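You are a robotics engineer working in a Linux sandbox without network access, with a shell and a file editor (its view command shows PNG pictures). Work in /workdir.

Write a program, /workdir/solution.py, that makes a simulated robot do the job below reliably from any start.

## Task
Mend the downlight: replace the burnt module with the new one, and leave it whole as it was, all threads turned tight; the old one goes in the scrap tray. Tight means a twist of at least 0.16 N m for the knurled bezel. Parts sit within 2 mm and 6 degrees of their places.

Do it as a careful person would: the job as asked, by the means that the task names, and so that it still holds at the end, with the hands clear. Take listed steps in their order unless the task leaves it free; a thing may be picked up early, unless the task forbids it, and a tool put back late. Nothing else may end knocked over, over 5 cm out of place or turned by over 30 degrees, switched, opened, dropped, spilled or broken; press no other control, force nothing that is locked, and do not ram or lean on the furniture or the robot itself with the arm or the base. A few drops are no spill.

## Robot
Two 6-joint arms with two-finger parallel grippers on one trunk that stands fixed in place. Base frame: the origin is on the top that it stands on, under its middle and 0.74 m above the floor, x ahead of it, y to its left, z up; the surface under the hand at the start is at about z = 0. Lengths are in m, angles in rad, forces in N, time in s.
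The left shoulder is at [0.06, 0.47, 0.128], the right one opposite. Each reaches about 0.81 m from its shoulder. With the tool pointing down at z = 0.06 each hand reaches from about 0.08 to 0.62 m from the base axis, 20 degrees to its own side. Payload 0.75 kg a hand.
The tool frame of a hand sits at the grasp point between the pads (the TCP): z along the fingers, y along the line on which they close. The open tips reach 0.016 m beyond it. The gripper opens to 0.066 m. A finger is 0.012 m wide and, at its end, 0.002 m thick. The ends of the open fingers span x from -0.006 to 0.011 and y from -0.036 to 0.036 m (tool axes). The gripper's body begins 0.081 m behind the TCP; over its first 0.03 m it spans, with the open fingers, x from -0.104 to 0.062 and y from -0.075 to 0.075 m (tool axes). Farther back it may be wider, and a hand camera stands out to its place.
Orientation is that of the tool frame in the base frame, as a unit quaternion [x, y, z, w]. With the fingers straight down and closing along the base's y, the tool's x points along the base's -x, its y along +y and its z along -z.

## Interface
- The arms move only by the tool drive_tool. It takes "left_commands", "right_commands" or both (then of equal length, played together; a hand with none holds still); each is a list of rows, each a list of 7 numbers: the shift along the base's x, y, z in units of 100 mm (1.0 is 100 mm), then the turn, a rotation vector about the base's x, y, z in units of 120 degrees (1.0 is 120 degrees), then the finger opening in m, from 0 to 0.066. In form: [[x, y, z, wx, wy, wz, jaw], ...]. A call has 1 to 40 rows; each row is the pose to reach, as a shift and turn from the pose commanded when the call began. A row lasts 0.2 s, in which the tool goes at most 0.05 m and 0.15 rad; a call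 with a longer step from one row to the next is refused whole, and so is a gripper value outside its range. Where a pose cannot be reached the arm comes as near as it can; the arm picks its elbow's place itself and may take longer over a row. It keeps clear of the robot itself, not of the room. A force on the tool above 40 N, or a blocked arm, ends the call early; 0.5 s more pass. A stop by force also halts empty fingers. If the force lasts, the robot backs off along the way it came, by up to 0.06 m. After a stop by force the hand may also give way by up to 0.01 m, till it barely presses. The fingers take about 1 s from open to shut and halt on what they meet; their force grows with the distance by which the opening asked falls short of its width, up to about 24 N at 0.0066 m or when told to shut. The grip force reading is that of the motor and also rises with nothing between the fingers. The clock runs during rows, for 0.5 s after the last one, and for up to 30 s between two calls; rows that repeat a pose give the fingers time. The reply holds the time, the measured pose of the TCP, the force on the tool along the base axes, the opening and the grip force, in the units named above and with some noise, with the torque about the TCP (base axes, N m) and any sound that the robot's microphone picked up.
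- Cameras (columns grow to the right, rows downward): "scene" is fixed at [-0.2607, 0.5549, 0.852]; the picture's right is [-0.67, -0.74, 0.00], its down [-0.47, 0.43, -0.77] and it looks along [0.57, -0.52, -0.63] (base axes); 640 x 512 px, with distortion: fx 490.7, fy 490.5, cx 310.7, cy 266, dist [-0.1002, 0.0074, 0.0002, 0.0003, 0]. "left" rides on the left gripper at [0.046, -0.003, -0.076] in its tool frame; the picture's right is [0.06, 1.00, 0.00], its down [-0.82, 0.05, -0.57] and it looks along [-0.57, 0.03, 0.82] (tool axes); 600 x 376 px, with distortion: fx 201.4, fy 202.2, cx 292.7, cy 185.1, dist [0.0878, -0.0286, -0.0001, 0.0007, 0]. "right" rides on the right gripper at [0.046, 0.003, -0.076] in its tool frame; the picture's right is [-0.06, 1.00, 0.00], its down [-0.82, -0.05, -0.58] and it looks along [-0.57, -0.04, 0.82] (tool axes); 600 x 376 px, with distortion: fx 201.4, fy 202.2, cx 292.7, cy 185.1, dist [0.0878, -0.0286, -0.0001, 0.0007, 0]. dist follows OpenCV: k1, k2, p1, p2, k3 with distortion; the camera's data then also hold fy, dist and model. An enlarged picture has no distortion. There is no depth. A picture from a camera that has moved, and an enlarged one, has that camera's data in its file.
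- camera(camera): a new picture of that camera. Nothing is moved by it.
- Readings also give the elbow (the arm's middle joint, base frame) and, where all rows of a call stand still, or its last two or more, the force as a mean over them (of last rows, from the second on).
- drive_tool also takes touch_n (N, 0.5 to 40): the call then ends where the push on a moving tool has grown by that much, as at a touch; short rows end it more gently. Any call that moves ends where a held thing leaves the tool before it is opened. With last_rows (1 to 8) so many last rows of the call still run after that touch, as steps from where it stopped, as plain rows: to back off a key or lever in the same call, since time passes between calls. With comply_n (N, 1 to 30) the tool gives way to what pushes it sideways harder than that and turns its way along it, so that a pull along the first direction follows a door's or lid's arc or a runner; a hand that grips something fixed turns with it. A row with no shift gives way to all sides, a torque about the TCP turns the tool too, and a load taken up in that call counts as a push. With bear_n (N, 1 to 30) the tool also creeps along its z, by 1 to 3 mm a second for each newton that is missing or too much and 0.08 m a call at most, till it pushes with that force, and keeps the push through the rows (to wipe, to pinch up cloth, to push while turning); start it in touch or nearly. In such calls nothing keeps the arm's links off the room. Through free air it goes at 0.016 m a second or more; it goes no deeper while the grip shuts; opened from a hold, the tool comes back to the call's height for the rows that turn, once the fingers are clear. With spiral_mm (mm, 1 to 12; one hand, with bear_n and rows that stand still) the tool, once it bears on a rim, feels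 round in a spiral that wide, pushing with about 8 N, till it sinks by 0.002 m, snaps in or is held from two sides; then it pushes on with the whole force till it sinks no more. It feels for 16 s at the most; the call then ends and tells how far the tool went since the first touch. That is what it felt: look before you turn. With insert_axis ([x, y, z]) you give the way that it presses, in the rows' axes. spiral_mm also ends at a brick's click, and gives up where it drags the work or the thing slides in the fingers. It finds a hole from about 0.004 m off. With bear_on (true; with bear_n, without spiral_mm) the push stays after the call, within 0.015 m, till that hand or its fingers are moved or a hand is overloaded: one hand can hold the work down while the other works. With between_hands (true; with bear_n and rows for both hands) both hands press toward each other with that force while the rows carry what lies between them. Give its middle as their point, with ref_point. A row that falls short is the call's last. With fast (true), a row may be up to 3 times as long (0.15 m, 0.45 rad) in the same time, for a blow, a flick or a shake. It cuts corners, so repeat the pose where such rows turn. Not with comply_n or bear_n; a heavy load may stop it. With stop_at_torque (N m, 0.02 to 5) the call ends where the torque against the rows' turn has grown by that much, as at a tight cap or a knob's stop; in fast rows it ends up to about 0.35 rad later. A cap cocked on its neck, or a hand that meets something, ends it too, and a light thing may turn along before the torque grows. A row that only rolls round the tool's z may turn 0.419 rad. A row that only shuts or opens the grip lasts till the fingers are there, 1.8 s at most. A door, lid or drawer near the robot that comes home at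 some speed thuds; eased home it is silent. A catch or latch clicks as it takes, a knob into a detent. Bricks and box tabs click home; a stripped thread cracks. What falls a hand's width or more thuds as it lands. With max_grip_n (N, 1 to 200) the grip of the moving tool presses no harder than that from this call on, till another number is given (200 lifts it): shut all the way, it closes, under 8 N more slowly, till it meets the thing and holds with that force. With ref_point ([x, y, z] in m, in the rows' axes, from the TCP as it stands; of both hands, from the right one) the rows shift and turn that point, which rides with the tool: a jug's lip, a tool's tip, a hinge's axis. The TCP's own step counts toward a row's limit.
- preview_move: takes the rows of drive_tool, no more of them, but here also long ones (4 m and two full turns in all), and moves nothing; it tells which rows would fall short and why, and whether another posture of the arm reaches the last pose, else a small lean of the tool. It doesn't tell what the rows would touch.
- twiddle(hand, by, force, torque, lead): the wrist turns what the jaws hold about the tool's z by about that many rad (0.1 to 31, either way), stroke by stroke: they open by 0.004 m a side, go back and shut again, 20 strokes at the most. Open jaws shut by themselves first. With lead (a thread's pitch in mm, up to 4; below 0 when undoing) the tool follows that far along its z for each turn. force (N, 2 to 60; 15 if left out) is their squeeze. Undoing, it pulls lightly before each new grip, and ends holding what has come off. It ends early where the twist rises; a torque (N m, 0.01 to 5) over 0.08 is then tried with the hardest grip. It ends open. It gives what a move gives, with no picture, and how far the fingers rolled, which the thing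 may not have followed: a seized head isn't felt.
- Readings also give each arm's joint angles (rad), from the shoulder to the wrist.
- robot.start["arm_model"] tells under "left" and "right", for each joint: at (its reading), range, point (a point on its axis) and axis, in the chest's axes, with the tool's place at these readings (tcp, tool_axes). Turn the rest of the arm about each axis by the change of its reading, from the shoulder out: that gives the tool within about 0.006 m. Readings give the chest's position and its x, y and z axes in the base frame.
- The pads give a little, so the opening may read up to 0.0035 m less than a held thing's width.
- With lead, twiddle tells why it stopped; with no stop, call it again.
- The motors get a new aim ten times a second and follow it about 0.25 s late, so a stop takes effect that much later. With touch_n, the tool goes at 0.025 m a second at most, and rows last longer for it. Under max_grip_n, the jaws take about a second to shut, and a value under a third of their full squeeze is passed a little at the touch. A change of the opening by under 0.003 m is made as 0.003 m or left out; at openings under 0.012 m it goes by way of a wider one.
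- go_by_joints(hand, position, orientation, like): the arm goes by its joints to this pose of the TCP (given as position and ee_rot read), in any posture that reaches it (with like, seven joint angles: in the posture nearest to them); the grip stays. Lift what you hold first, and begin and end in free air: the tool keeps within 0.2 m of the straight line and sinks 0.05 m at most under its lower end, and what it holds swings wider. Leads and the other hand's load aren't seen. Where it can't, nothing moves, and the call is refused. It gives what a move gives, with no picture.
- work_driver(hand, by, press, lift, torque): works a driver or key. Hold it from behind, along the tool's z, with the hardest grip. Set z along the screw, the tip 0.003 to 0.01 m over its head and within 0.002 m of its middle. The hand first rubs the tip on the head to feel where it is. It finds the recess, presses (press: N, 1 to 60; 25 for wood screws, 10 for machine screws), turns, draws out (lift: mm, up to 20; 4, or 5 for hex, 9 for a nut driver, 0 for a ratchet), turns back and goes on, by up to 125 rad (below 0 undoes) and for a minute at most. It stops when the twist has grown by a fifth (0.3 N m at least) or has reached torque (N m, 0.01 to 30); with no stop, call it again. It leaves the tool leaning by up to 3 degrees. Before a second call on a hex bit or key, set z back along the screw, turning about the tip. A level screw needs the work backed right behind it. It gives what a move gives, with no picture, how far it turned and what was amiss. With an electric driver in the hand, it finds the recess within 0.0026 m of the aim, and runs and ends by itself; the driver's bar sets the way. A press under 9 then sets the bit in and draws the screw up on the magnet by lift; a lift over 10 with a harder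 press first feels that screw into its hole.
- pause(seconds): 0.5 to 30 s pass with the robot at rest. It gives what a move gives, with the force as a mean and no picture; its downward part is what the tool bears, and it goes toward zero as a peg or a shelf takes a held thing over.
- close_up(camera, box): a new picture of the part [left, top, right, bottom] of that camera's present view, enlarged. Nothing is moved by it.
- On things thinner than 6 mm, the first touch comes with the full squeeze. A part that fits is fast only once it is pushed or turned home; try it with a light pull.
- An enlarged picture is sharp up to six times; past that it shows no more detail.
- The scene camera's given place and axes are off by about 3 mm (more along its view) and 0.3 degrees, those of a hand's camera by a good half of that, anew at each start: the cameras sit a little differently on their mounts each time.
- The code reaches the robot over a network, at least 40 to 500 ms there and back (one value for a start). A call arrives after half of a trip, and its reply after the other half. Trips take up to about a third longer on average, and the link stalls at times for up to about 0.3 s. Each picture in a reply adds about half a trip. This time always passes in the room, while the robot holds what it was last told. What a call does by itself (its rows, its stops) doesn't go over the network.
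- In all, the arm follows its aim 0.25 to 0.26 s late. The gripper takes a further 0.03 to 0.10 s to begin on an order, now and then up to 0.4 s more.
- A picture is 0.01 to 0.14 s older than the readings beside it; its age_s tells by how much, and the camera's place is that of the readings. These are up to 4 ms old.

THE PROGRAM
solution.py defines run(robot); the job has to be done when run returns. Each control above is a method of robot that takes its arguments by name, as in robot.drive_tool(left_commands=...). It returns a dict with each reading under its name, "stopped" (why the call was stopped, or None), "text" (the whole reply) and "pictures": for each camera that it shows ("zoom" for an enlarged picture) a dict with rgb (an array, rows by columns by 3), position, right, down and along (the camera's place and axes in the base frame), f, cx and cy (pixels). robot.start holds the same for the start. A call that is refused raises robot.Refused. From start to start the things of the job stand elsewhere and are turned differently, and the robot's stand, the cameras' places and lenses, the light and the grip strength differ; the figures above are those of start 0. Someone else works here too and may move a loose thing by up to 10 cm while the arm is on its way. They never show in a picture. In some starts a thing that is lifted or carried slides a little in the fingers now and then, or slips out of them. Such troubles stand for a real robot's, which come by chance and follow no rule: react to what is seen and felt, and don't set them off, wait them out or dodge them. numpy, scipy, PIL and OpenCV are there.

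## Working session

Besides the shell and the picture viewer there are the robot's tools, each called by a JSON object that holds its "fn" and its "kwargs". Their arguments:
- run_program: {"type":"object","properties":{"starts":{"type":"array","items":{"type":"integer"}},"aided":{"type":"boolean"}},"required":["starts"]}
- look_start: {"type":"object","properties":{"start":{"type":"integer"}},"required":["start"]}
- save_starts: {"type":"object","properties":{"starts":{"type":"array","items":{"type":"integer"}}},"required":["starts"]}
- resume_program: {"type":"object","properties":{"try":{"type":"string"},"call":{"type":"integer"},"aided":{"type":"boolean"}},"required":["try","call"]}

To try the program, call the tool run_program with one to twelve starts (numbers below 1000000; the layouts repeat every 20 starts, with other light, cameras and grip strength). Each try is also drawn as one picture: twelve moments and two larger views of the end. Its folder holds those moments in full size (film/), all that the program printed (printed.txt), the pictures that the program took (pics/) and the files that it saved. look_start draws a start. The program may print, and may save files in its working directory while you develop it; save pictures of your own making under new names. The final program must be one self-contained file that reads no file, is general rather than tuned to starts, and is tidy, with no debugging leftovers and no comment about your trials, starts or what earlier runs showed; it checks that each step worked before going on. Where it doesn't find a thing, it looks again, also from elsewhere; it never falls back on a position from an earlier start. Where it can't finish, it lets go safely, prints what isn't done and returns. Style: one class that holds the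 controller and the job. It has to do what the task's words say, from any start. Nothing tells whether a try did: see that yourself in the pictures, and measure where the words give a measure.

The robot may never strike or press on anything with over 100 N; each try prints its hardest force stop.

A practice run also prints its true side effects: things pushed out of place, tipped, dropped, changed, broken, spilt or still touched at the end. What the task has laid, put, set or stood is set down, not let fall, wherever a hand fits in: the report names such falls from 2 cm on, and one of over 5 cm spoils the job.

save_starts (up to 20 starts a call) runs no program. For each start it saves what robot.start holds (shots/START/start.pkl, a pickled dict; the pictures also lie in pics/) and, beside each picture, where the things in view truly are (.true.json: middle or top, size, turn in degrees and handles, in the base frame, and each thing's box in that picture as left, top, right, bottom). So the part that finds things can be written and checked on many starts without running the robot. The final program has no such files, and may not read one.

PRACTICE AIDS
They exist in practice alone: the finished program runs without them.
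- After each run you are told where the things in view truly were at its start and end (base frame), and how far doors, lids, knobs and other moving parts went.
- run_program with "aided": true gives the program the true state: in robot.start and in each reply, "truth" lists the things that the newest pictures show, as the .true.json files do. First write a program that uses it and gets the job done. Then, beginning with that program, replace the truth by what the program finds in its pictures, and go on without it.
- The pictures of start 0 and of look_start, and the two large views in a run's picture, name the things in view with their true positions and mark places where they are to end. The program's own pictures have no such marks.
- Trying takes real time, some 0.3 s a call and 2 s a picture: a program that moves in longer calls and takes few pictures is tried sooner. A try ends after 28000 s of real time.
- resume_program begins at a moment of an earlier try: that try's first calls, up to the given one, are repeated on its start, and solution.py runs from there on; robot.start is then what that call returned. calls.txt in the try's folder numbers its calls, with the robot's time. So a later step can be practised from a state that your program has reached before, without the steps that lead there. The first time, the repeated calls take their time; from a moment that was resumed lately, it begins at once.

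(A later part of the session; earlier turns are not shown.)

```bash
cd /workdir; cat src/b_vision.py
```

```text
# ---------------------------------------------------------------- pictures

BENCH = np.array([92.0, 134.0, 108.0])  # pictures are balanced so that the bench has this colour


def camera_pose(picture):
    return pose_of(picture["position"], [picture["right"], picture["down"], picture["along"]])


def project(lens, points):
    """Pixels of points given in the camera's frame."""
    depth = np.maximum(points[..., 2], 1e-3)
    x, y = points[..., 0] / depth, points[..., 1] / depth
    if lens.get("dist") is not None:
        r2 = np.minimum(x * x + y * y, 2.5)
        bend = 1 + lens["dist"][0] * r2 + lens["dist"][1] * r2 * r2
        x, y = x * bend, y * bend
    return np.stack([lens["f"] * x + lens["cx"], lens.get("fy", lens["f"]) * y + lens["cy"]], -1)


def make_view(picture, pose):
    """A colour-balanced picture with a soft mask for each colour that matters."""
    image = cv2.GaussianBlur(np.asarray(picture["rgb"], np.float32), (0, 0), 0.7)
    r, g, b = cv2.split(image)
    bench = (g > 1.2 * r) & (g > 1.1 * b) & (g > 50)
    if bench.mean() > 0.01:
        image *= (BENCH / np.median(image[bench], axis=0)).astype(np.float32)
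    r, g, b = cv2.split(image)
    light = (r + g + b) / 3
    scale = light + 15
    green = ramp((g - np.maximum(r, b)) / scale, 0.06, 0.14) * ramp(light, 35, 50)
    blue = ramp((b - np.maximum(r, g)) / scale, 0.15, 0.35) * ramp(b, 40, 60)
    yellow = ramp((np.minimum(r, g) - b) / scale, 0.42, 0.6)
    red = ramp((r - g) / scale, 0.4, 0.7)
    brown = ramp((r - b) / scale, 0.18, 0.3) * (1 - yellow) * (1 - red)
    grey = (1 - green) * (1 - blue) * (1 - yellow) * (1 - red) * (1 - brown)
    masks = dict(green=green, blue=blue, yellow=yellow, red=red, brown=brown, any=np.ones_like(light),
                 dim=ramp(light, 85, 65) * (1 - blue) * (1 - brown) * (1 - red),
                 dark=grey * ramp(light, 75, 55), pale=grey * ramp(light, 55, 75))
    return SimpleNamespace(lens=picture, pose=pose, image=image, light=light, masks=masks)


def shrunk(view, factor):
    """A view with fewer pixels."""
    lens = view.lens
    return make_view(dict(rgb=cv2.resize(view.image, None, fx=factor, fy=factor, interpolation=cv2.INTER_AREA),
                          f=lens["f"] * factor, fy=lens.get("fy", lens["f"]) * factor, dist=lens.get("dist"),
                          cx=(lens["cx"] + 0.5) * factor - 0.5, cy=(lens["cy"] + 0.5) * factor - 0.5), view.pose)


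def mask(view, colours):
    if colours not in view.masks:
        view.masks[colours] = np.minimum(1, sum(view.masks[name] for name in colours.split()))
    return view.masks[colours]


def sample(image, pixels):
    flat = pixels.reshape(len(pixels), -1, 2).astype(np.float32)
    values = cv2.remap(image, flat[..., 0], flat[..., 1], cv2.INTER_LINEAR, borderMode=cv2.BORDER_CONSTANT)
    return values.reshape(pixels.shape[:-1] + image.shape[2:])


# ---------------------------------------------------------------- outlines
# An edge is its points with their directions along it and outward. An outline is a list of
# (edge, colours inside, colours outside) in a thing's own frame, as seen from an eye in that frame.

SHADES = {"lighter": 1, "darker": -1}


def rim(radius, z, count=90, x=0):
    """A level circle."""
    angle = np.arange(count) * 2 * np.pi / count
    out = np.c_[np.cos(angle), np.sin(angle), 0 * angle]
    return out * radius + (x, 0, z), out[:, [1, 0, 2]] * (-1, 1, 0), out


def ring(radius, z, count=16):
    return rim(radius, z, count)[0]


def only(edge, keep):
    return tuple(part[keep] for part in edge)


def join(edges):
    return tuple(np.concatenate(part) for part in zip(*edges))


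def mark(eye, edge, way, steep=0.2):
    """A rim on a face that looks up (way 1) or down (way -1), where it is seen steeply enough."""
    return only(edge, way * unit(eye - edge[0])[:, 2] > steep)


def crease(eye, radius, z, way):
    """The near side of the rim of such a face."""
    edge = mark(eye, rim(radius, z), way, 0.1)
    return only(edge, (unit((eye - edge[0]) * LEVEL) * edge[2]).sum(1) > 0.15)


def turned(eye, *corners):
    """The silhouette of a round body whose convex profile has these corners (radius, z), from its foot up."""
    corners, edges = np.array(corners), []
    faces = np.vstack([(0, -1), unit(np.diff(corners, axis=0))[:, ::-1] * (1, -1), (0, 1)])
    for corner, below, above in zip(corners, faces, faces[1:]):
        points, along, out = rim(*corner)
        normals = np.array([out * face[0] + UP * face[1] for face in (below, above)])
        shown = (normals * (eye - points)).sum(2) > 0
        edges.append(only((points, along, normals.sum(0)), shown[0] != shown[1]))
    (radius, low), (_, high) = corners[corners[:, 0] == corners[:, 0].max()]
    if norm(eye[:2]) > radius:
        for way in -1, 1:
            angle = np.arctan2(eye[1], eye[0]) + way * np.arccos(radius / norm(eye[:2]))
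            out = np.array([np.cos(angle), np.sin(angle), 0])
            edges.append(stretch(out * radius + UP * low, out * radius + UP * high, out, 0.0014))
    return join(edges)


def stretch(start, end, out, step=0.002):
    points = np.linspace(start, end, int(norm(end - start) / step) + 1)[1:-1]
    return points, np.tile(unit(end - start), (len(points), 1)), np.tile(out, (len(points), 1))


def block(eye, low, high, rounding):
    """The silhouette of a box with rounded edges."""
    corners, edges = np.array([np.add(low, rounding), np.subtract(high, rounding)]), []
    for axis in range(3):
        a, b = (axis + 1) % 3, (axis + 2) % 3
        for i, j in np.ndindex(2, 2):
            ends, out = corners.copy(), np.zeros(3)
            ends[:, a], ends[:, b], out[a], out[b] = corners[i, a], corners[j, b], 2 * i - 1, 2 * j - 1
            faces = out * (eye - ends[0]) > rounding
            if faces[a] != faces[b]:
                across = unit(np.cross(ends[1] - ends[0], eye - ends[0]))
                across *= np.sign(across @ out)
                edges.append(stretch(*(ends + rounding * across), across))
    return join(edges)


def past_cylinder(edge, eye, radius, low, high):
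    """What an upright cylinder leaves in sight of an edge."""
    points, ray = edge[0], eye - edge[0] + 1e-12
    span = np.sort(np.c_[low - points[:, 2], high - points[:, 2]] / ray[:, 2:], 1).clip(0, 1)
    nearest = -(points[:, :2] * ray[:, :2]).sum(1) / (ray[:, :2] ** 2).sum(1)
    nearest = np.clip(nearest, span[:, 0], span[:, 1])
    return only(edge, (span[:, 1] <= span[:, 0]) | (apart(points + nearest[:, None] * ray, 0) > radius))


def past_box(edge, eye, low, high):
    """What a box leaves in sight of an edge."""
    a, b = ((corner - edge[0]) / (eye - edge[0] + 1e-12) for corner in (low, high))
    return only(edge, np.maximum(np.minimum(a, b).max(1), 0) >= np.minimum(np.maximum(a, b).min(1), 1))


def lamp_outline(eye):
    """The jig's plate and its two blue blocks, with the closed lamp between them."""
    blocks = [np.array([(-0.0221, a, 0.0063), (0.0221, b, 0.03105)]) for a, b in ((0.027, 0.0502), (-0.0502, -0.027))]
    corners = np.array([(1, 1, 1), (-1, 1, 1), (-1, -1, 1), (1, -1, 1)]) * (0.045, 0.07, 0.0085)
    plate = join([stretch(a, b, unit((a + b) * LEVEL)) for a, b in zip(corners, np.roll(corners, 1, 0))])
    for low, high in blocks:
        plate = past_box(plate, eye, low - 0.002, high + 0.002)
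    jaws = join([block(eye, low, high, 0.00225) for low, high in blocks])
    bezel = turned(eye, (0.0287, 0.0485), (0.0287, 0.0987), (0.0273, 0.1))
    return [(past_cylinder(plate, eye, 0.031, 0, 0.105), "pale", "green"),
            (past_cylinder(only(jaws, jaws[0][:, 2] > 0.0115), eye, 0.031, 0, 0.105), "blue", "pale green"),
            (only(bezel, bezel[0][:, 2] > 0.049), "dim", "lighter")]


def bezel_outline(eye):
    return [(turned(eye, (0.0287, 0), (0.0287, 0.0502), (0.0273, 0.0515)), "dim", "lighter"),
            (mark(eye, rim(0.019, 0.0515), 1), "any", "any"),
            (mark(eye, rim(0.0257, 0), -1), "any", "any")]


def grooves(eye, z):
    """The outermost dark ring on the lens."""
    return [(mark(eye, rim(0.01636, z), 1, 0.5), "any", "lighter"),
            (mark(eye, rim(0.01486, z), 1, 0.5), "any", "darker")]


def lens_outline(eye):
    disc = turned(eye, (0.0225, 0.005), (0.0225, 0.01175), (0.0213, 0.013))
    boss = turned(eye, (0.0165, 0), (0.0183, 0.002), (0.0183, 0.005))
    creases = [crease(eye, 0.0225, 0.01175, 1), crease(eye, 0.0225, 0.005, -1),
               crease(eye, 0.0165, 0, -1), past_cylinder(boss, eye, 0.0225, 0.0049, 0.013)]
    return [(past_cylinder(disc, eye, 0.0175, 0, 0.005), "pale", "green dark blue red"), (join(creases), "any", "any"),
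            *grooves(eye, 0.013)]


def reflector_foot(eye):
    return join([crease(eye, 0.0225, 0, -1), mark(eye, rim(0.0134, 0), -1)])


def reflector_outline(eye):
    """It mirrors whatever is round it, so its edges have no colours of their own."""
    mouth = [crease(eye, 0.0225, 0.018, 1), mark(eye, rim(0.0196, 0.018), 1), mark(eye, rim(0.0124, 0.0028), 1, 0.85)]
    return [(join([turned(eye, (0.0225, 0), (0.0225, 0.018)), reflector_foot(eye), *mouth]), "any", "any")]


def pair_outline(eye):
    """The lens on the reflector."""
    body = turned(eye, (0.0225, 0), (0.0225, 0.02475), (0.0213, 0.026))
    upper = body[0][:, 2] > 0.018
    return [(only(body, upper), "pale", "green dark blue red"),
            (join([only(body, ~upper), crease(eye, 0.0225, 0.02475, 1), reflector_foot(eye)]), "any", "any"),
            (crease(eye, 0.0225, 0.018, 1), "any", "darker"), *grooves(eye, 0.026)]


def module_outline(eye, body, surround, emitter):
    disc = past_cylinder(turned(eye, (0.0205, 0), (0.0205, 0.011)), eye, 0.0115, 0.011, 0.015)
    dome = past_cylinder(turned(eye, (0.012, 0.011), (0.012, 0.0129), (0.01, 0.015)), eye, 0.0205, 0, 0.0111)
    creases = [crease(eye, 0.0205, 0.011, 1), crease(eye, 0.0205, 0, -1), only(dome, dome[0][:, 2] > 0.012)]
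    return [(disc, body, surround), (join(creases), "any", "any"), (mark(eye, rim(0.0085, 0.015), 1), emitter, body)]


def burnt_outline(eye):
    return module_outline(eye, "brown", "green blue yellow red dark pale", "dark pale")


def new_outline(eye):
    dots = mark(eye, join([rim(0.00184, 0.0111, 16, x) for x in (-0.016, 0.016)]), 1)
    return module_outline(eye, "pale", "green dark blue red", "yellow") + [(dots, "yellow brown", "pale")]


# ---------------------------------------------------------------- the things of the job
# Each has its own frame, with the origin at the middle of its foot.

def patch(xs, ys, z):
    """A grid of points, mirrored into all four quarters."""
    return np.array([(a * x, b * y, z) for x in xs for y in ys for a in (-1, 1) for b in (-1, 1)])


def border(x, y, z):
    return np.vstack([patch([x], np.linspace(0.1, 0.9, 3) * y, z), patch(np.linspace(0.1, 0.9, 3) * x, [y], z)])


# Swatches are the colours that a thing shows at points of its frame; sure is how well they have to fit.
LAMP = SimpleNamespace(name="lamp", sure=0.3, swatches=[
    [("blue", patch([0.005, 0.017], [0.034, 0.044], 0.031))],
    [("dim", ring(0.024, 0.1))], [("pale", ring(0.008, 0.097))],
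    [("pale dark blue", border(0.038, 0.063, 0.008))], [("green", border(0.058, 0.083, 0))]])
TRAY = SimpleNamespace(name="scrap tray", sure=0.17, swatches=[
    [("red", border(0.055, 0.07, 0.034)), ("green", border(0.065, 0.08, 0.034))],
    [("not green", border(0.055, 0.07, 0.034))], [("not green", border(0.044, 0.059, 0))],
    [("not red", border(0.07, 0.085, 0.034))]])

# hold and waist: heights of the finger pads on a part that stands upright and on one that doesn't;
# entry and seat: heights of its foot as it meets the lamp and at home.
Part = namedtuple("Part", "name radius height hold waist entry seat colours outline")
BURNT = Part("burnt module", 0.0205, 0.015, 0.009, 0.0055, 0.068, 0.06, "brown", burnt_outline)
NEW = Part("new module", 0.0205, 0.015, 0.009, 0.0055, 0.068, 0.06, "pale yellow", new_outline)
REFLECTOR = Part("reflector", 0.0225, 0.018, 0.011, 0.009, 0.0755, 0.071, "pale dark", reflector_outline)
LENS = Part("lens", 0.0225, 0.013, 0.011, 0.009, 0.089, 0.084, "pale", lens_outline)
PAIR = Part("reflector with its lens", 0.0225, 0.026, 0.011, 0.011, 0.0755, 0.071, "pale dark", pair_outline)
BEZEL = Part("bezel", 0.0287, 0.0515, 0.027, 0.026, 0.097, 0.053, "dim", bezel_outline)
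PARTS = BURNT, NEW, REFLECTOR, LENS, PAIR, BEZEL
MENDED = NEW, REFLECTOR, LENS, BEZEL


def pieces(part, pose=np.eye(4)):
    """The single parts that make up a part, with their poses."""
    return {REFLECTOR: pose, LENS: pose @ frame(UP * (LENS.seat - REFLECTOR.seat))} if part is PAIR else {part: pose}


def sits(pose, home):
    """Whether a round part is at home, however it is turned about its axis."""
    off = inv(home) @ pose
    return norm(off[:2, 3]) < 0.0016 and abs(off[2, 3]) < 0.0013 and tilt_of(off) < 0.05


def size_of(part):
    """The radius of the ball that holds a part."""
    return np.hypot(part.radius, part.height / 2)


def middle_of(part, pose):
    return place(pose, UP * part.height / 2)


def rise_of(part, pose):
    """Half the height that a part takes up in a pose."""
    return part.radius * np.sin(tilt_of(pose)) + part.height / 2 * abs(pose[2, 2])


def base_of(part, pose):
    """The point on which a part stands in a pose."""
    return middle_of(part, pose) - UP * rise_of(part, pose)


def stood(part, pose, point):
    return shifted(pose, point - base_of(part, pose))


def rested(part, pose):
    """The nearest pose in which a part stands on the bench on an end, or lies there on its side."""
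    axis = pose[:3, 2]
    turn = swing(axis, unit(axis * (UP if abs(axis[2]) > 0.7 else LEVEL)))
    return stood(part, frame(turn=turn) @ pose, middle_of(part, pose) * LEVEL)


def flipped(part, pose):
    return pose @ frame(UP * 2 * part.waist, (np.pi, 0, 0))


def ways_to_lie(part, point, tilts):
    """Poses of a part at a point, tilted by some angles in degrees, to all sides."""
    return [stood(part, frame(turn=UP * yaw) @ frame(turn=(0, tilt, 0)), point) for tilt in np.radians(tilts)
            for yaw in np.linspace(0, 2 * np.pi, max(1, round(24 * np.sin(tilt))), endpoint=False)]


def at_rest(pose):
    """Whether a round part stands on an end or lies on its side."""
    return abs(np.sin(2 * tilt_of(pose))) < 0.25


# ---------------------------------------------------------------- searching

def grid(xs, ys, step):
    return np.array([(x, y, 0) for x in np.arange(*xs, step) for y in np.arange(*ys, step)])


def shows(view, colours, points):
    """How far points have some colours; outside the picture they have none."""
    if colours.startswith("not "):
        return 1 - shows(view, colours[4:], points)
    return sample(mask(view, colours), project(view.lens, place(inv(view.pose), points)))


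def coverage(view, spots, *swatches):
    """For each spot, the share of the points round it at which all swatches (colours, points) hold together."""
    return np.concatenate([
        np.prod([shows(view, colours, some[:, None] + points) for colours, points in swatches], 0).mean(1)
        for some in np.array_split(spots, len(spots) // 30000 + 1)])


def halo(view, radius, count=16):
    """A circle that faces the camera."""
    return ring(radius, 0, count) @ view.pose[:3, :3].T


def search(view, thing):
    """The pose on the bench at which a thing's swatches fit a picture best, if they fit well."""
    best, pose, spots = thing.sure, None, grid((0.0, 0.7), (-0.6, 0.6), 0.004)
    for yaw in np.arange(18) * np.pi / 18:
        turn, left, score = frame(turn=UP * yaw), spots, np.ones(len(spots))
        for swatch in thing.swatches:
            if len(left):
                score = score * coverage(view, left, *((colours, place(turn, points)) for colours, points in swatch))
                left, score = left[score > 0.05], score[score > 0.05]
        if len(left) and score.max() > best:
            top = (score > 0.9 * score.max()) & (apart(left, left[score.argmax()]) < 0.03)
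            best, pose = score.max(), shifted(turn, left[top].mean(0))
    return pose


def leads(view, part, posts, near):
    """Places on the bench that show a blot of a part's colours apart from known posts, the likeliest first."""
    known = np.zeros_like(view.light)
    for x, y, top, radius in posts:
        corners = place(inv(view.pose), np.vstack([ring(radius + 0.004, z) for z in (0, top)]) + (x, y, 0))
        if corners[:, 2].min() > 0.02:
            cv2.fillConvexPoly(known, cv2.convexHull(project(view.lens, corners).astype(np.int32)), 1)
    view.masks.update(known=known, wanted=mask(view, part.colours) * (1 - known))
    spots, size = grid((-0.05, 0.65), (-0.65, 0.65), 0.005) + UP * part.hold, size_of(part)
    score = coverage(view, spots, ("wanted", np.vstack([halo(view, share * part.radius, 8) for share in (0.3, 0.8)])))
    spots, score = np.vstack([spots[score > 0.1], UP]), np.r_[score[score > 0.1], 0]
    surround = halo(view, 1.2 * size + 0.005)
    score *= coverage(view, spots, ("green red known", surround), ("green red known", -surround)) ** 2
    score *= (score > 0.04) * np.exp(-apart(spots, near) / 0.3)
    while score.max() > 0:
        close = apart(spots, spots[score.argmax()])
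        yield spots[(close < size) & (score > 0.8 * score.max())].mean(0) * LEVEL
        score[close < 2 * size] = 0


# ---------------------------------------------------------------- fitting

def drawn(view, seen, edge):
    """Those points of an edge that lie in the picture, their pixels and outward directions there."""
    points, along, out = edge
    pixels, ahead, beside = project(view.lens, place(seen, [points, points + 1e-4 * along, points + 1e-4 * out]))
    normals = unit(ahead - pixels)[:, ::-1] * (1, -1)
    normals *= np.sign((normals * (beside - pixels)).sum(1))[:, None]
    return only((points, pixels, normals), ((pixels > 4) & (pixels < np.array(view.light.shape[::-1]) - 5)).all(1))


def belongs(view, inside, outside, inner, outer):
    """How well two sets of pixels show an edge's inside and outside; each is a function that picks from an image."""
    if outside in SHADES:
        return inner(mask(view, inside)) * ramp(SHADES[outside] * (outer(view.light) - inner(view.light)), 0, 8)
    return inner(mask(view, inside)) * outer(mask(view, outside))


def evidence(view, inside, outside, direction, border):
    """Where a picture shows edges of some colours whose outside lies in one of sixteen directions."""
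    key = inside, outside, direction, border
    if key not in view.masks:
        angles = direction * np.pi / 8 + np.arange(4) * np.pi / 2
        inner, left, outer, right = (
            partial(cv2.warpAffine, M=np.c_[np.eye(2), 2.5 * np.array([np.cos(angle), np.sin(angle)])],
                    dsize=view.light.shape[::-1], borderMode=cv2.BORDER_REPLICATE) for angle in angles)
        across, along = (norm(a(view.image) - b(view.image), axis=2) for a, b in ((inner, outer), (left, right)))
        shown = (0.3 + 0.7 * belongs(view, inside, outside, inner, outer)) * ramp(across - 1.5 * along, 3, 20)
        view.masks[key] = np.pad(shown, border)
    return view.masks[key]


def slide(view, pose, outline, reach):
    """Shift a pose level, by up to reach pixels, to where its outline fits best; also gives how well it does."""
    seen, votes, count = inv(view.pose) @ pose, np.zeros((2 * reach + 1,) * 2, np.float32), 10
    for edge, inside, outside in outline(inv(seen)[:3, 3]):
        _, pixels, normals = only(drawn(view, seen, edge), slice(None, None, 2))
        directions = np.round(np.arctan2(normals[:, 1], normals[:, 0]) * 8 / np.pi).astype(int) % 16
        for (x, y), direction in zip(pixels.round().astype(int), directions):
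            votes += evidence(view, inside, outside, direction, reach)[y:y + len(votes), x:x + len(votes)]
        count += len(pixels)
    row, column = np.unravel_index(cv2.GaussianBlur(votes, (0, 0), 1).argmax(), votes.shape)
    seen[:2, 3] += (np.array([column, row]) - reach) * seen[2, 3] / view.lens["f"]
    seen[:3, 3] *= np.clip((pose - view.pose)[2, 3] / (view.pose[2, :3] @ seen[:3, 3]), 0.8, 1.25)
    return view.pose @ seen, votes.max() / count


def match_edges(view, seen, outline, reach):
    """Look along each outline point's normal for the colour change that belongs there."""
    found = [(np.zeros((0, 3)), np.zeros((0, 2)), np.zeros((0, 2)), np.zeros(0))]
    steps = np.arange(-reach - 2, reach + 3.0)
    for edge, inside, outside in outline(inv(seen)[:3, 3]):
        points, pixels, normals = drawn(view, seen, edge)
        if not len(points):
            continue
        lines = pixels[:, None] + steps[:, None] * normals[:, None]
        colour = sample(view.image, lines)
        change = norm(colour[:, 2:] - colour[:, :-2], axis=2)
        before, here, after = change[:, :-2], change[:, 1:-1], change[:, 2:]
        inner, outer = partial(sample, pixels=lines[:, :-4]), partial(sample, pixels=lines[:, 4:])
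        fits = belongs(view, inside, outside, inner, outer)
        weight = np.maximum(fits, 0.25) * ramp(here, 5, 16) * (here >= before) * (here >= after)
        best = np.arange(len(points)), (weight * np.sqrt(here) * np.exp(-0.5 * (steps[2:-2] / reach) ** 2)).argmax(1)
        fine = 0.5 * (before - after)[best] / np.minimum((before + after - 2 * here)[best], -1e-6)
        offset = best[1] - reach + np.clip(fine, -0.5, 0.5)
        found.append((points, pixels + offset[:, None] * normals, normals, weight[best]))
    return join(found)


def fit(view, pose, outline, spread=(0.01,) * 3 + (0.1,) * 3, reaches=(12, 6, 3, 3)):
    """The pose that lays an outline on the picture's edges; spread is how well the guess is known."""
    guess, x, prior = inv(view.pose) @ pose, np.zeros(6), np.array(spread) ** -2.0

    def misfit(x):
        return ((project(view.lens, place(guess @ frame(x[:3], x[3:]), points)) - pixels) * normals).sum(1)

    for reach in reaches:
        points, pixels, normals, weight = match_edges(view, guess @ frame(x[:3], x[3:]), outline, reach)
        miss = misfit(x)
        jac = np.stack([(misfit(x + 1e-6 * e) - miss) / 1e-6 for e in np.eye(6)], 1)
        for scale in np.geomspace(reach / 2, max(0.5, reach / 8), 4):
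            trust = weight / (1 + (miss / scale) ** 2) ** 2 / max(1, scale) ** 2
            certainty = jac.T @ (trust[:, None] * jac) + np.diag(prior)
            step = -np.linalg.solve(certainty, jac.T @ (trust * miss) + prior * x)
            x, miss = x + step, miss + jac @ step
    good = ((np.abs(miss) < 1.2) * ramp(weight, 0, 0.5)).sum()
    return SimpleNamespace(pose=view.pose @ guess @ frame(x[:3], x[3:]), spread=inv(certainty),
                           share=good / max(120, len(miss)), score=good - 0.4 * len(miss))


def fit_part(view, pose, part):
    """Fit a part's outline; the new module is also turned to its two dots."""
    found = fit(view, pose, part.outline, reaches=(5, 4, 3, 3))
    if part is NEW:
        dots = shows(view, "yellow brown", place(found.pose, ring(0.016, 0.011, 120)))
        dots = sum(np.roll(dots[:60] + dots[60:], k) * (4 - abs(k)) for k in range(-3, 4))
        turn = frame(turn=UP * wrap(dots.argmax() * np.pi / 60, np.pi))
        found = fit(view, found.pose @ turn, part.outline, reaches=(4, 3))
    found.part = part
    return found


def best_of(fits, share=0.5):
    """The best of some fits, if it is good enough to be believed."""
    best = max(fits, key=lambda found: found.score, default=None)
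    return best if best and best.share > share else None


def measure(view, part, guesses, reach):
    """Fits of a part's outline, from coarse to fine, to a place within reach of some guessed poses."""
    scale = view.lens["f"] / norm((guesses[0] - view.pose)[:3, 3])
    factor = min(1, 1400 / scale)
    small = shrunk(view, factor)
    slid = [slide(small, pose, part.outline, int(reach * scale * factor)) for pose in guesses]
    slid.sort(key=itemgetter(1), reverse=True)
    rough = [fit(small, pose, part.outline, (0.005,) * 3 + (0.1,) * 3, (5, 4, 3)) for pose, _ in slid[:12]]
    return [fit_part(view, found.pose, part) for found in sorted(rough, key=lambda found: -found.score)[:4]]


def recognise(view, points, reach, vagueness):
    """Which of some parts is in a picture, and how it lies; each would stand within reach of its point.

    Vagueness is by how much the camera's place may be off, as a share of its distance."""
    fits = []
    for tilts in [0, 180], [90], [15, 30, 45, 60, 75, 105, 120, 135, 150, 165]:
        more = [found for part, point in points.items()
                for found in measure(view, part, ways_to_lie(part, point, tilts), reach)]
        more += [fit_part(view, flipped(found.part, found.pose), found.part) for found in more if found.share > 0.4]
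        for found in more:
            point = points[found.part]
            off = base_of(found.part, found.pose) - point
            astray = max(abs(off[2]), apart(off, 0) - 1.5 * reach) - vagueness * norm(point - view.pose[:3, 3])
            found.score += 15 * at_rest(found.pose) - 5000 * max(0, astray)
        fits += [found for found in more if found.score > 35]
        if any(found.score > 100 and found.share > 0.75 for found in fits):
            break
    return best_of(fits)


# ---------------------------------------------------------------- room

def hull(jaw):
    """Points on the outside of a gripper, in its tool frame."""
    fingers = [patch([0.008 + 0.1 * back], [jaw / 2 + 0.003 + 0.2 * back], 0.016 - back)
               for back in np.arange(0, 0.08, 0.015)]
    return np.vstack([*fingers, patch(np.linspace(0.012, 0.083, 4), [0.015, 0.045, 0.075], -0.081) - (0.021, 0, 0)])


def post_of(part, pose):
    """A post (x, y, top, radius) that takes up the room of a part."""
    return *(middle_of(part, pose) + UP * rise_of(part, pose)), part.radius + 0.01 * np.sin(tilt_of(pose))


def lift(points, posts, margin, slope):
    """How far some points would have to rise to be over the bench and over posts with sloping sides."""
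    gaps = np.maximum(0, apart(points[:, None, :2], posts[:, :2]) - posts[:, 3] - margin)
    return (np.maximum(0, (posts[:, 2] - slope * gaps).max(1)) - points[:, 2]).max()


def laying(part, axis):
    """How best to put down a part whose axis in the tool's frame is given.

    Gives a cost, which grows with the quarter turns still needed to right it, and the direction to point up."""
    options = []
    for quarters in 0, 1, -1, 2:
        up = place(frame(turn=(0, quarters * np.pi / 2, 0)), axis)
        if LEANS[0] < lean_of(up) < LEANS[1]:
            options.append(((lean_of(up) - LEAN) ** 2 + 3 * abs(quarters) * (part is not BURNT), up))
    return min(options, key=itemgetter(0))
```

```bash
cd /workdir; cat src/c_ctl.py
```

```text
class Mender:
    """Drives both arms and does the job. A step that goes wrong raises RuntimeError."""

    def __init__(self, robot):
        self.robot = robot
        self.state = dict(robot.start)
        self.lenses = dict(robot.start["pictures"])
        self.arms = {side: self.make_arm(side) for side in ("left", "right")}
        self.worker = None  # the arm that works at the lamp
        self.jig = self.tray = None
        self.places = {}  # the pose of each single part whose place is known
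        self.lost_at = np.array([0.3, 0, 0])  # where a missing part is looked for first
        self.tried = []  # tool poses of the grasps tried since the last one that held
        self.bare = []  # places where a hand has looked for a part in vain since then
        self.calibrated, self.screwed, self.tight = False, True, False

    # ------------------------------------------------------------ readings

    def make_arm(self, side):
        model = self.state["arm_model"][side]
        chest = pose_of(self.state["chest position"], self.state["chest axes"])
        signs = MIRROR if side == "left" else np.ones(6)
        arm = SimpleNamespace(
            side=side, signs=signs, zero=np.array(model["at"])[JOINTS] * signs,
            points=place(chest, np.array(model["point"])[JOINTS]),
            axes=unit(np.array(model["axis"])[JOINTS] @ chest[:3, :3].T) * signs[:, None],
            tool=chest @ pose_of(model["tcp"], model["tool_axes"]),
            slack=np.zeros(6), jaw=OPEN, part=None, held=None)
        self.uncalibrate(arm)
        arm.shoulder, arm.q = arm.points[1], arm.zero.copy()
        arm.mount = inv(arm.tool) @ camera_pose(self.lenses[side])
        arm.aim = inverse(arm, tool_pose(place(arm.tool, PADS) + 0.008 * UP, heading_of(arm.tool)), arm.q)
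        return arm

    def uncalibrate(self, arm):
        arm.errors, arm.doubt = np.zeros(len(ARM_ERRORS)), np.diag(ARM_ERRORS ** 2)

    def ask(self, control, **arguments):
        try:
            reply = getattr(self.robot, control)(**arguments)
        except self.robot.Refused as refusal:
            raise RuntimeError(f"the robot refused: {refusal}") from refusal
        self.state.update(reply)
        for side, arm in self.arms.items():
            if side + "_position" in reply:
                pose = frame(reply[side + "_position"], Rotation.from_quat(reply[side + "_ee_rot"]).as_rotvec())
                arm.q = inverse(arm, pose, np.array(reply[side + "_joint angles"])[JOINTS] * arm.signs)
        return reply

    def hand(self, arm):
        return true_tool(arm, arm.q, arm.errors)

    def tip(self, arm):
        """The point of the tool that is steered: the held part's foot, or else the pads."""
        return arm.held[:3, 3] if arm.part else PADS

    def other(self, arm):
        return self.arms["left" if arm.side == "right" else "right"]

    def push(self, arm):
        """The upward force on a hand."""
        return self.state[arm.side + "_contact_force"][2]

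    def twist(self, arm):
        """The torque with which a hand screws in."""
        return self.state[arm.side + "_ft_torque"][2]

    def width(self, arm):
        return self.state[arm.side + "_grip_width"]

    def holds(self, arm, part):
        return abs(self.width(arm) - 2 * part.radius + 0.0015) < 0.004

    def holder(self):
        return next((arm for arm in self.arms.values() if arm.part), None)

    def bearing(self, arm, point):
        return np.arctan2(point[1] - arm.shoulder[1], point[0] - arm.shoulder[0])

    def joints_for(self, arm, pose, near=None):
        """The joint readings at which the tool truly has this pose."""
        q = near
        if near is None:
            bearing = self.bearing(arm, pose[:3, 3])
            q = np.array([bearing, 0.1, 1.7, 0, 1.3, wrap(bearing - heading_of(pose))])
        q = inverse(arm, shifted(pose, -arm.errors[18:]), q)
        return q - arm.errors[:6] - arm.errors[6:12] * forward(arm, q)[1][2]

    # ------------------------------------------------------------ where things are

    def forget(self, *parts):
        for part in parts:
            for piece in pieces(part):
                self.places.pop(piece, None)

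    def missing(self, doubted=()):
        """The parts that are neither in a hand nor at a known place that is not in doubt."""
        known = {*self.places, *(piece for arm in self.arms.values() for piece in pieces(arm.part))} - set(doubted)
        return [part for part in PARTS if known.isdisjoint(pieces(part))]

    def pile(self, point):
        """The parts that lie at a place, from the bottom up."""
        return [part for part in PARTS
                if part in self.places and apart(middle_of(part, self.places[part]), point) < 0.02]

    def stack(self):
        return self.pile(self.jig[:3, 3])

    def uppermost(self, part):
        """What is to be taken first at a part's place, and its pose. A lens that sits in the reflector stays there."""
        part = LENS if part is PAIR else part
        *lower, top = self.pile(middle_of(part, self.places[part]))
        if top is LENS and REFLECTOR in lower and sits(self.places[LENS], pieces(PAIR, self.places[REFLECTOR])[LENS]):
            return PAIR, self.places[REFLECTOR]
        return top, self.places[top]

    def at_lamp(self, point):
        return apart(point, self.jig[:3, 3]) < 0.02

    def pin_turn(self, pose):
        """The least turn that brings a module's holes in line with the pins."""
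        return wrap(yaw_of(self.jig) + np.pi / 2 - yaw_of(pose), np.pi)

    def seated(self, part):
        pose = self.places.get(part, np.eye(4))
        height = np.clip(pose[2, 3], TIGHT_HEIGHT, part.seat) if part is BEZEL else part.seat
        return sits(pose, shifted(self.jig, UP * height)) and (part is not NEW or abs(self.pin_turn(pose)) < 0.08)

    def in_order(self):
        """Whether all that is on the lamp may stay there."""
        return all(part is proper and self.seated(part) for part, proper in zip(self.stack(), MENDED))

    def is_due(self, part):
        return self.in_order() and MENDED[len(self.stack())] in pieces(part)

    def scrapped(self):
        if self.tray is None or BURNT not in self.places:
            return False
        return (np.abs(place(inv(self.tray), middle_of(BURNT, self.places[BURNT]))) < (0.045, 0.06, 0.03)).all()

    def obstacles(self, but=None, lamp=NEW.entry):
        """Posts (x, y, top, radius) that stand for the jig, the lamp up to some height, the tray and the parts."""
        shapes = [(self.jig, [UP * lamp], 0.026), (self.jig, patch([0.011], [0.039], 0.031), 0.015),
                  (self.jig, patch([0.02], [0.015, 0.045], 0.009), 0.028)]
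        if self.tray is not None:
            shapes += [(self.tray, border(0.053, 0.068, 0.035), 0.012), (self.tray, [UP * TRAY_FLOOR], 0.04)]
        posts = [(*point, radius) for pose, points, radius in shapes for point in place(pose, points)]
        return np.array(posts + [post_of(part, pose) for part, pose in self.places.items() if part not in pieces(but)])

    # ------------------------------------------------------------ moving

    def drive(self, arm, aims, **options):
        """Play joint aims as rows, keeping track of the aim and of each joint's slack; tells if a stop ended it."""
        aims = [aim for a, b in zip([arm.aim, *aims], aims) for aim in short_steps(arm, a, b)]
        for first in range(0, len(aims), 40):
            path, before = np.array([arm.aim, *aims[first:first + 40]]), arm.q
            start, *poses = (forward(arm, aim)[0] for aim in path)
            rows = [[*(pose - start)[:3, 3] * 10, *turn_of(pose @ inv(start)) / np.radians(120), arm.jaw]
                    for pose in poses]
            reply = self.ask("drive_tool", **{arm.side + "_commands": np.array(rows).tolist()}, **options)
            moved = arm.q - before
            if reply["stopped"]:
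                path = np.concatenate([np.linspace(a, b, 20) for a, b in zip(path, path[1:])])
                path = path[:norm(path - (arm.aim + moved), axis=1).argmin() + 1]
            if len(rows) == 1:
                slack = np.clip(arm.slack + path[-1] - arm.aim - moved, -PLAY, PLAY)
                arm.slack = np.where(np.abs(moved) > 0.003, np.sign(moved) * PLAY, slack)
            else:
                for step in np.diff(path, axis=0):
                    arm.slack = np.clip(arm.slack + step, -PLAY, PLAY)
            arm.aim = path[-1]
            if (reply["stopped"] and not options) or np.abs(arm.aim - arm.q).max() > 0.2:
                arm.aim, arm.slack = arm.q, np.zeros(6)
                raise RuntimeError(reply["stopped"] or f"the {arm.side} arm does not get where it is sent")
            if reply["stopped"]:
                return True
        return False

    def follow(self, arm, path):
        """Lead the joints along a path, with each aim ahead of its joint by the joint's play."""
        aims, slack, last = [], arm.slack, arm.q
        for q in path:
            slack, last = np.clip(slack + 4 * (q - last), -PLAY, PLAY), q
            aims.append(arm.aim + q - arm.q + slack - arm.slack)
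        self.drive(arm, aims)

    def travel(self, arm, goal, raised=None):
        """Go straight to a tool pose; raised, if given, lifts each pose of the way."""
        start, end = self.hand(arm), self.joints_for(arm, goal)
        end[5] = np.clip(wrap(end[5]), -ROLL_LIMIT - 0.2, ROLL_LIMIT + 0.2)
        shift, tilt = (goal - start)[:3, 3], swing(start[:3, 2], goal[:3, 2])
        swept = max(norm(tilt), abs(end[0] - arm.q[0])) + abs(end[5] - arm.q[5])
        count = int(max(norm(shift) / (0.02 if arm.part else 0.03), swept / 0.11)) + 1
        path, q = [], arm.q
        for share in np.arange(1, count + 1) / count:
            pose = frame(turn=tilt * share) @ start
            pose[:3, 3] = start[:3, 3] + shift * share
            q = self.joints_for(arm, pose, q)
            path.append(np.r_[q[:5], arm.q[5] + (end[5] - arm.q[5]) * share])
        if raised:
            path = [self.joints_for(arm, raised(true_tool(arm, q, arm.errors)), q) for q in path]
        self.follow(arm, path)

    def hop(self, arm, goal, spare=0.0):
        """Go to a tool pose, rising over whatever stands in the way, with some height to spare."""
        start, posts, points = self.hand(arm), self.obstacles(lamp=BEZEL.seat + BEZEL.height), hull(OPEN)
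        if arm.part:
            rims = [ring(arm.part.radius, z) for z in (0, arm.part.height)]
            posts, points = self.obstacles(), np.vstack([hull(2 * arm.part.radius), place(arm.held, np.vstack(rims))])

        def raised(pose):
            slopes = [end[2, 3] - apart(pose[:3, 3], end[:3, 3]) - pose[2, 3] for end in (start, goal)]
            outside = place(pose, points)
            needed = max(lift(outside, posts, 0.015, 1) + 0.015, (0.02 if arm.part else 0.06) - outside[:, 2].min())
            return shifted(pose, UP * max(spare + needed, *slopes))

        if apart(start[:3, 3], goal[:3, 3]) > 0.015 or start[:3, 2] @ goal[:3, 2] < 0.95:
            if raised(start)[2, 3] > start[2, 3] + 0.003:
                self.travel(arm, raised(start))
            self.travel(arm, goal, raised)
            if raised(goal)[2, 3] < goal[2, 3] + 0.003:
                return
        self.travel(arm, goal)

    def rise(self, arm, by):
        self.travel(arm, shifted(self.hand(arm), UP * by))

    def rest(self, arm):
        """Take a hand out of the way, to its own side."""
        goal = tool_pose((0.27, arm.shoulder[1], 0.26), 0)
        if apart(self.hand(arm)[:3, 3], goal[:3, 3]) > 0.05:
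            if self.hand(arm)[2, 3] < 0.14:
                self.rise(arm, 0.15 - self.hand(arm)[2, 3])
            self.travel(arm, goal)

    def nudge(self, arm, shift, turn):
        """Shift the tip by a little while turning the tool, allowing for the play in the joints."""
        pose, jac = forward(arm, arm.q)
        effect = jac[:3] - np.cross(pose[:3, :3] @ self.tip(arm), jac[3:].T).T
        aim, aim_jac = forward(arm, arm.aim)
        free = -0.8 * (PLAY + arm.slack), 0.8 * (PLAY - arm.slack)
        order = np.r_[0, 0, 0, turn]
        for gain in [1] + [0.8] * 7:
            turns = np.linalg.solve(aim_jac, order)
            order[:3] += gain * (shift - effect @ (turns - np.clip(turns, *free)))
        order[:3] *= min(1, 0.04 / (norm(order[:3]) + 1e-9))
        self.drive(arm, [inverse(arm, frame(aim[:3, 3] + order[:3], turn) @ frame(turn=turn_of(aim)), arm.aim)])

    def miss(self, arm, goal):
        """The shift of the tip, and the turn if it is worth making, that take the tool to a pose."""
        hand = self.hand(arm)
        turn = turn_of(goal @ inv(hand))
        return place(goal, self.tip(arm)) - place(hand, self.tip(arm)), turn * (norm(turn) > 0.01)

    def settle(self, arm, goal, within):
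        """Nudge the tool until its tip is where it would be at a pose."""
        for _ in range(12):
            shift, turn = self.miss(arm, goal)
            level = abs(shift[2]) < 0.0015
            if level and norm(shift[:2]) < within and norm(turn) < 0.02:
                return
            self.nudge(arm, shift * (0.8, 0.8, 0 if level else 0.6), 0.5 * turn)
        if norm(self.miss(arm, goal)[0]) > 0.004:
            raise RuntimeError("the hand does not get to its place")

    def creep(self, arm, goal, pace=0.004):
        """Go up or down to a tool pose until there or until something is met; tells how far short it is."""
        shift, turn = self.miss(arm, goal)
        way, free, stalls = np.sign(shift[2]), None, 0
        for _ in range(40):
            left = way * shift[2]
            if left < 0.001 or stalls > 3:
                break
            step, steer = min(pace, left), stalls < 2
            self.nudge(arm, np.r_[shift[:2] * steer, way * step], 0.6 * turn * steer)
            shift, turn = self.miss(arm, goal)
            stalls = stalls + 1 if left - way * shift[2] < 0.6 * step else 0
            against = -way * self.push(arm)
            if free is not None and against - free > (4 if stalls else 10):
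                break
            if free is None or not stalls:
                free = against
        return way * shift[2]

    def roll(self, arm, angle, pace=0.4, **options):
        """Turn the last joint alone; a positive angle screws a thread in."""
        count = int(abs(angle) / pace) + 1
        return self.drive(arm, [arm.aim + np.eye(6)[5] * angle * k / count for k in range(1, count + 1)], **options)

    def grip(self, arm, opening):
        arm.jaw = opening
        self.drive(arm, [arm.aim])

    # ------------------------------------------------------------ looking

    def look(self, camera, centre=None, radius=0.0):
        """A view from a camera: the whole picture, or enlarged round a ball."""
        lens, arm = self.lenses[camera], self.arms.get(camera)
        if centre is None:
            picture = self.ask("camera", camera=camera)["pictures"][camera]
        else:
            pose = true_camera(arm, arm.q, arm.errors) if arm else camera_pose(lens)
            corners = place(inv(pose), centre) + radius * np.vstack([np.eye(3), -np.eye(3)])
            pixels, size = project(lens, corners), np.array(np.shape(lens["rgb"])[1::-1])
            half = size * np.clip((np.ptp(pixels, axis=0) / size).max(), 1 / 6, 1) / 2
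            middle = np.clip((pixels.min(0) + pixels.max(0)) / 2, half, size - half)
            box = np.r_[middle - half, middle + half].round().astype(int).tolist()
            picture = self.ask("close_up", camera=camera, box=box)["pictures"]["zoom"]
        pose = camera_pose(picture)
        if arm:
            arm.q = inverse(arm, pose @ inv(arm.mount), arm.q)
            pose = true_camera(arm, arm.q, arm.errors)
        return make_view(picture, pose)

    def correct(self, arm, view, found, known, leeway):
        """Correct an arm's model by a thing that it sees, whose pose is known within some leeway.

        Gives the thing's pose as the corrected arm sees it, or None if the two don't agree."""
        seen, axes = inv(view.pose) @ found.pose, np.kron(np.eye(2), known[:3, :3])

        def misfit(errors):
            return axes @ twist_of(inv(true_camera(arm, arm.q, errors) @ seen) @ known)

        errors, noise = arm.errors, 2 * axes @ found.spread @ axes.T + np.diag(np.square(leeway))
        for _ in range(3):
            miss = misfit(errors)
            jac = np.stack([(misfit(errors + 1e-5 * e) - miss) / 1e-5 for e in np.eye(len(errors))], 1)
            weight, miss = inv(jac @ arm.doubt @ jac.T + noise), miss + jac @ (arm.errors - errors)
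            gain = arm.doubt @ jac.T @ weight
            errors = arm.errors - gain @ miss
        if miss @ weight @ miss > 80:
            return None
        arm.errors, arm.doubt = errors, arm.doubt - gain @ jac @ arm.doubt
        return true_camera(arm, arm.q, errors) @ seen

    def grounded(self, camera, view, found):
        """The pose of a part that is seen on the bench. Lying free and seen from close by, it corrects the arm."""
        part, pose, posts = found.part, found.pose, self.obstacles()
        base = base_of(part, pose)
        if norm(base - view.pose[:3, 3]) > 0.22:
            return stood(part, pose, base * LEVEL)
        if found.share < 0.7 or (apart(posts[:, :2], base[:2]) - posts[:, 3]).min() < part.radius:
            return pose
        leeway = (1, 1, 4e-4, 4e-3, 4e-3, 1) if abs(pose[2, 2]) > 0.7 else (1, 1, 3e-3, 1, 1, 1)
        corrected = self.correct(self.arms[camera], view, found, rested(part, pose), leeway)
        return pose if corrected is None else rested(part, corrected)

    def sight(self, camera, point, reach=0.02):
        """Look closely at a place, and note which part is uppermost there and how it lies; gives that part, if any."""
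        pile = self.pile(point)
        points = {part: point * LEVEL + UP * part.seat * self.at_lamp(point) for part in self.missing(pile)}
        if not points:
            return None
        middle = np.mean([foot + UP * part.height / 2 for part, foot in points.items()], 0)
        view = self.look(camera, middle, max(map(size_of, points)) + reach)
        vague = camera != "scene" and not (self.calibrated and camera == self.worker.side)
        found = recognise(view, points, reach, 0.1 if vague else 0.012 if camera == "scene" else 0.025)
        if found:
            top = post_of(found.part, found.pose)[2]
            self.forget(*(part for part in pile
                          if part.entry >= found.part.entry or post_of(part, self.places[part])[2] > top))
            pose = found.pose if self.at_lamp(point) else self.grounded(camera, view, found)
            self.places.update(pieces(found.part, pose))
        return found and found.part

    def review(self):
        """See what is on top of the lamp; it is taken to be empty if nothing shows from three sides."""
        arm, middle = self.worker, self.jig[:3, 3]
        self.rest(self.other(arm))
        arm.jaw = OPEN
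        for turn in 0, 0.8, -0.8:
            self.hop(arm, tool_pose(middle + 0.13 * UP, self.bearing(arm, middle) + turn, LEAN))
            if self.sight(arm.side, middle, 0.012):
                return
        self.forget(*self.stack())

    def viewpoints(self, cameras):
        """Cameras to search with: first as they stand, then with the hands out of the way and at other places."""
        yield from cameras
        if self.holder():
            return
        if self.calibrated:
            self.review()
        arms = sorted(self.arms.values(), key=lambda arm: apart(arm.shoulder, self.lost_at))
        for arm in arms:
            self.rest(arm)
        yield "scene"
        for arm in arms:
            inward = -np.sign(arm.shoulder[1])
            for bearing in sorted(inward * np.array([-0.7, 0, 0.7, 1.2]),
                                  key=lambda bearing: abs(bearing - self.bearing(arm, self.lost_at))):
                point = place(frame(arm.shoulder * LEVEL, UP * bearing), (0.3, 0, 0.24))
                self.travel(arm, tool_pose(point, bearing, -0.1))
                yield arm.side
            self.rest(arm)

    def locate(self, thing, first="scene"):
        """The rough pose of the lamp or the tray."""
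        for camera in self.viewpoints(dict.fromkeys([first, "scene", *self.arms])):
            pose = search(self.look(camera), thing)
            if pose is not None:
                return pose
        raise RuntimeError(f"the {thing.name} is nowhere to be seen")

    def scan(self, camera, part):
        """Look closely at the likeliest places that show a part's colours, until some missing part turns up."""
        posts = self.obstacles(lamp=BEZEL.seat + BEZEL.height)
        points = leads(self.look(camera), part, posts[posts[:, 2] > TRAY_FLOOR], self.lost_at)
        points = (point for point in points if sum(apart(point, bare) < 0.03 for bare in self.bare) < 2)
        return any(self.sight(camera, point, 0.03) for point in islice(points, 3))

    def find(self):
        """Find one of the missing parts."""
        missing = self.missing()
        for camera in self.viewpoints(["scene", *self.arms]):
            if self.missing() != missing or self.scan(camera, missing[0]):
                return
        self.bare = []
        raise RuntimeError(f"the {missing[0].name} is nowhere to be seen")

    def inspect(self, arm, part, guess):
        """The pose of a part that should be close to a guessed one, or pitched from it, if it is seen so."""
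        middle, across = middle_of(part, guess), self.hand(arm)[:3, 1]
        guesses = [frame(middle, across * pitch) @ frame(-middle) @ guess for pitch in (0, 0.15, -0.15, 0.3, -0.3)]
        found = best_of(measure(self.look(arm.side, middle, size_of(part) + 0.008), part, guesses, 0.012))
        return found and found.pose

    def check_hold(self, arm):
        """Measure how the part lies in the hand."""
        part, guess = arm.part, self.hand(arm) @ arm.held
        pose = self.inspect(arm, part, guess) if self.holds(arm, part) else None
        if pose is None or norm(middle_of(part, pose) - middle_of(part, guess)) > 0.008:
            raise RuntimeError(f"the {part.name} is not in the hand as it should be")
        arm.held = inv(self.hand(arm)) @ pose
```

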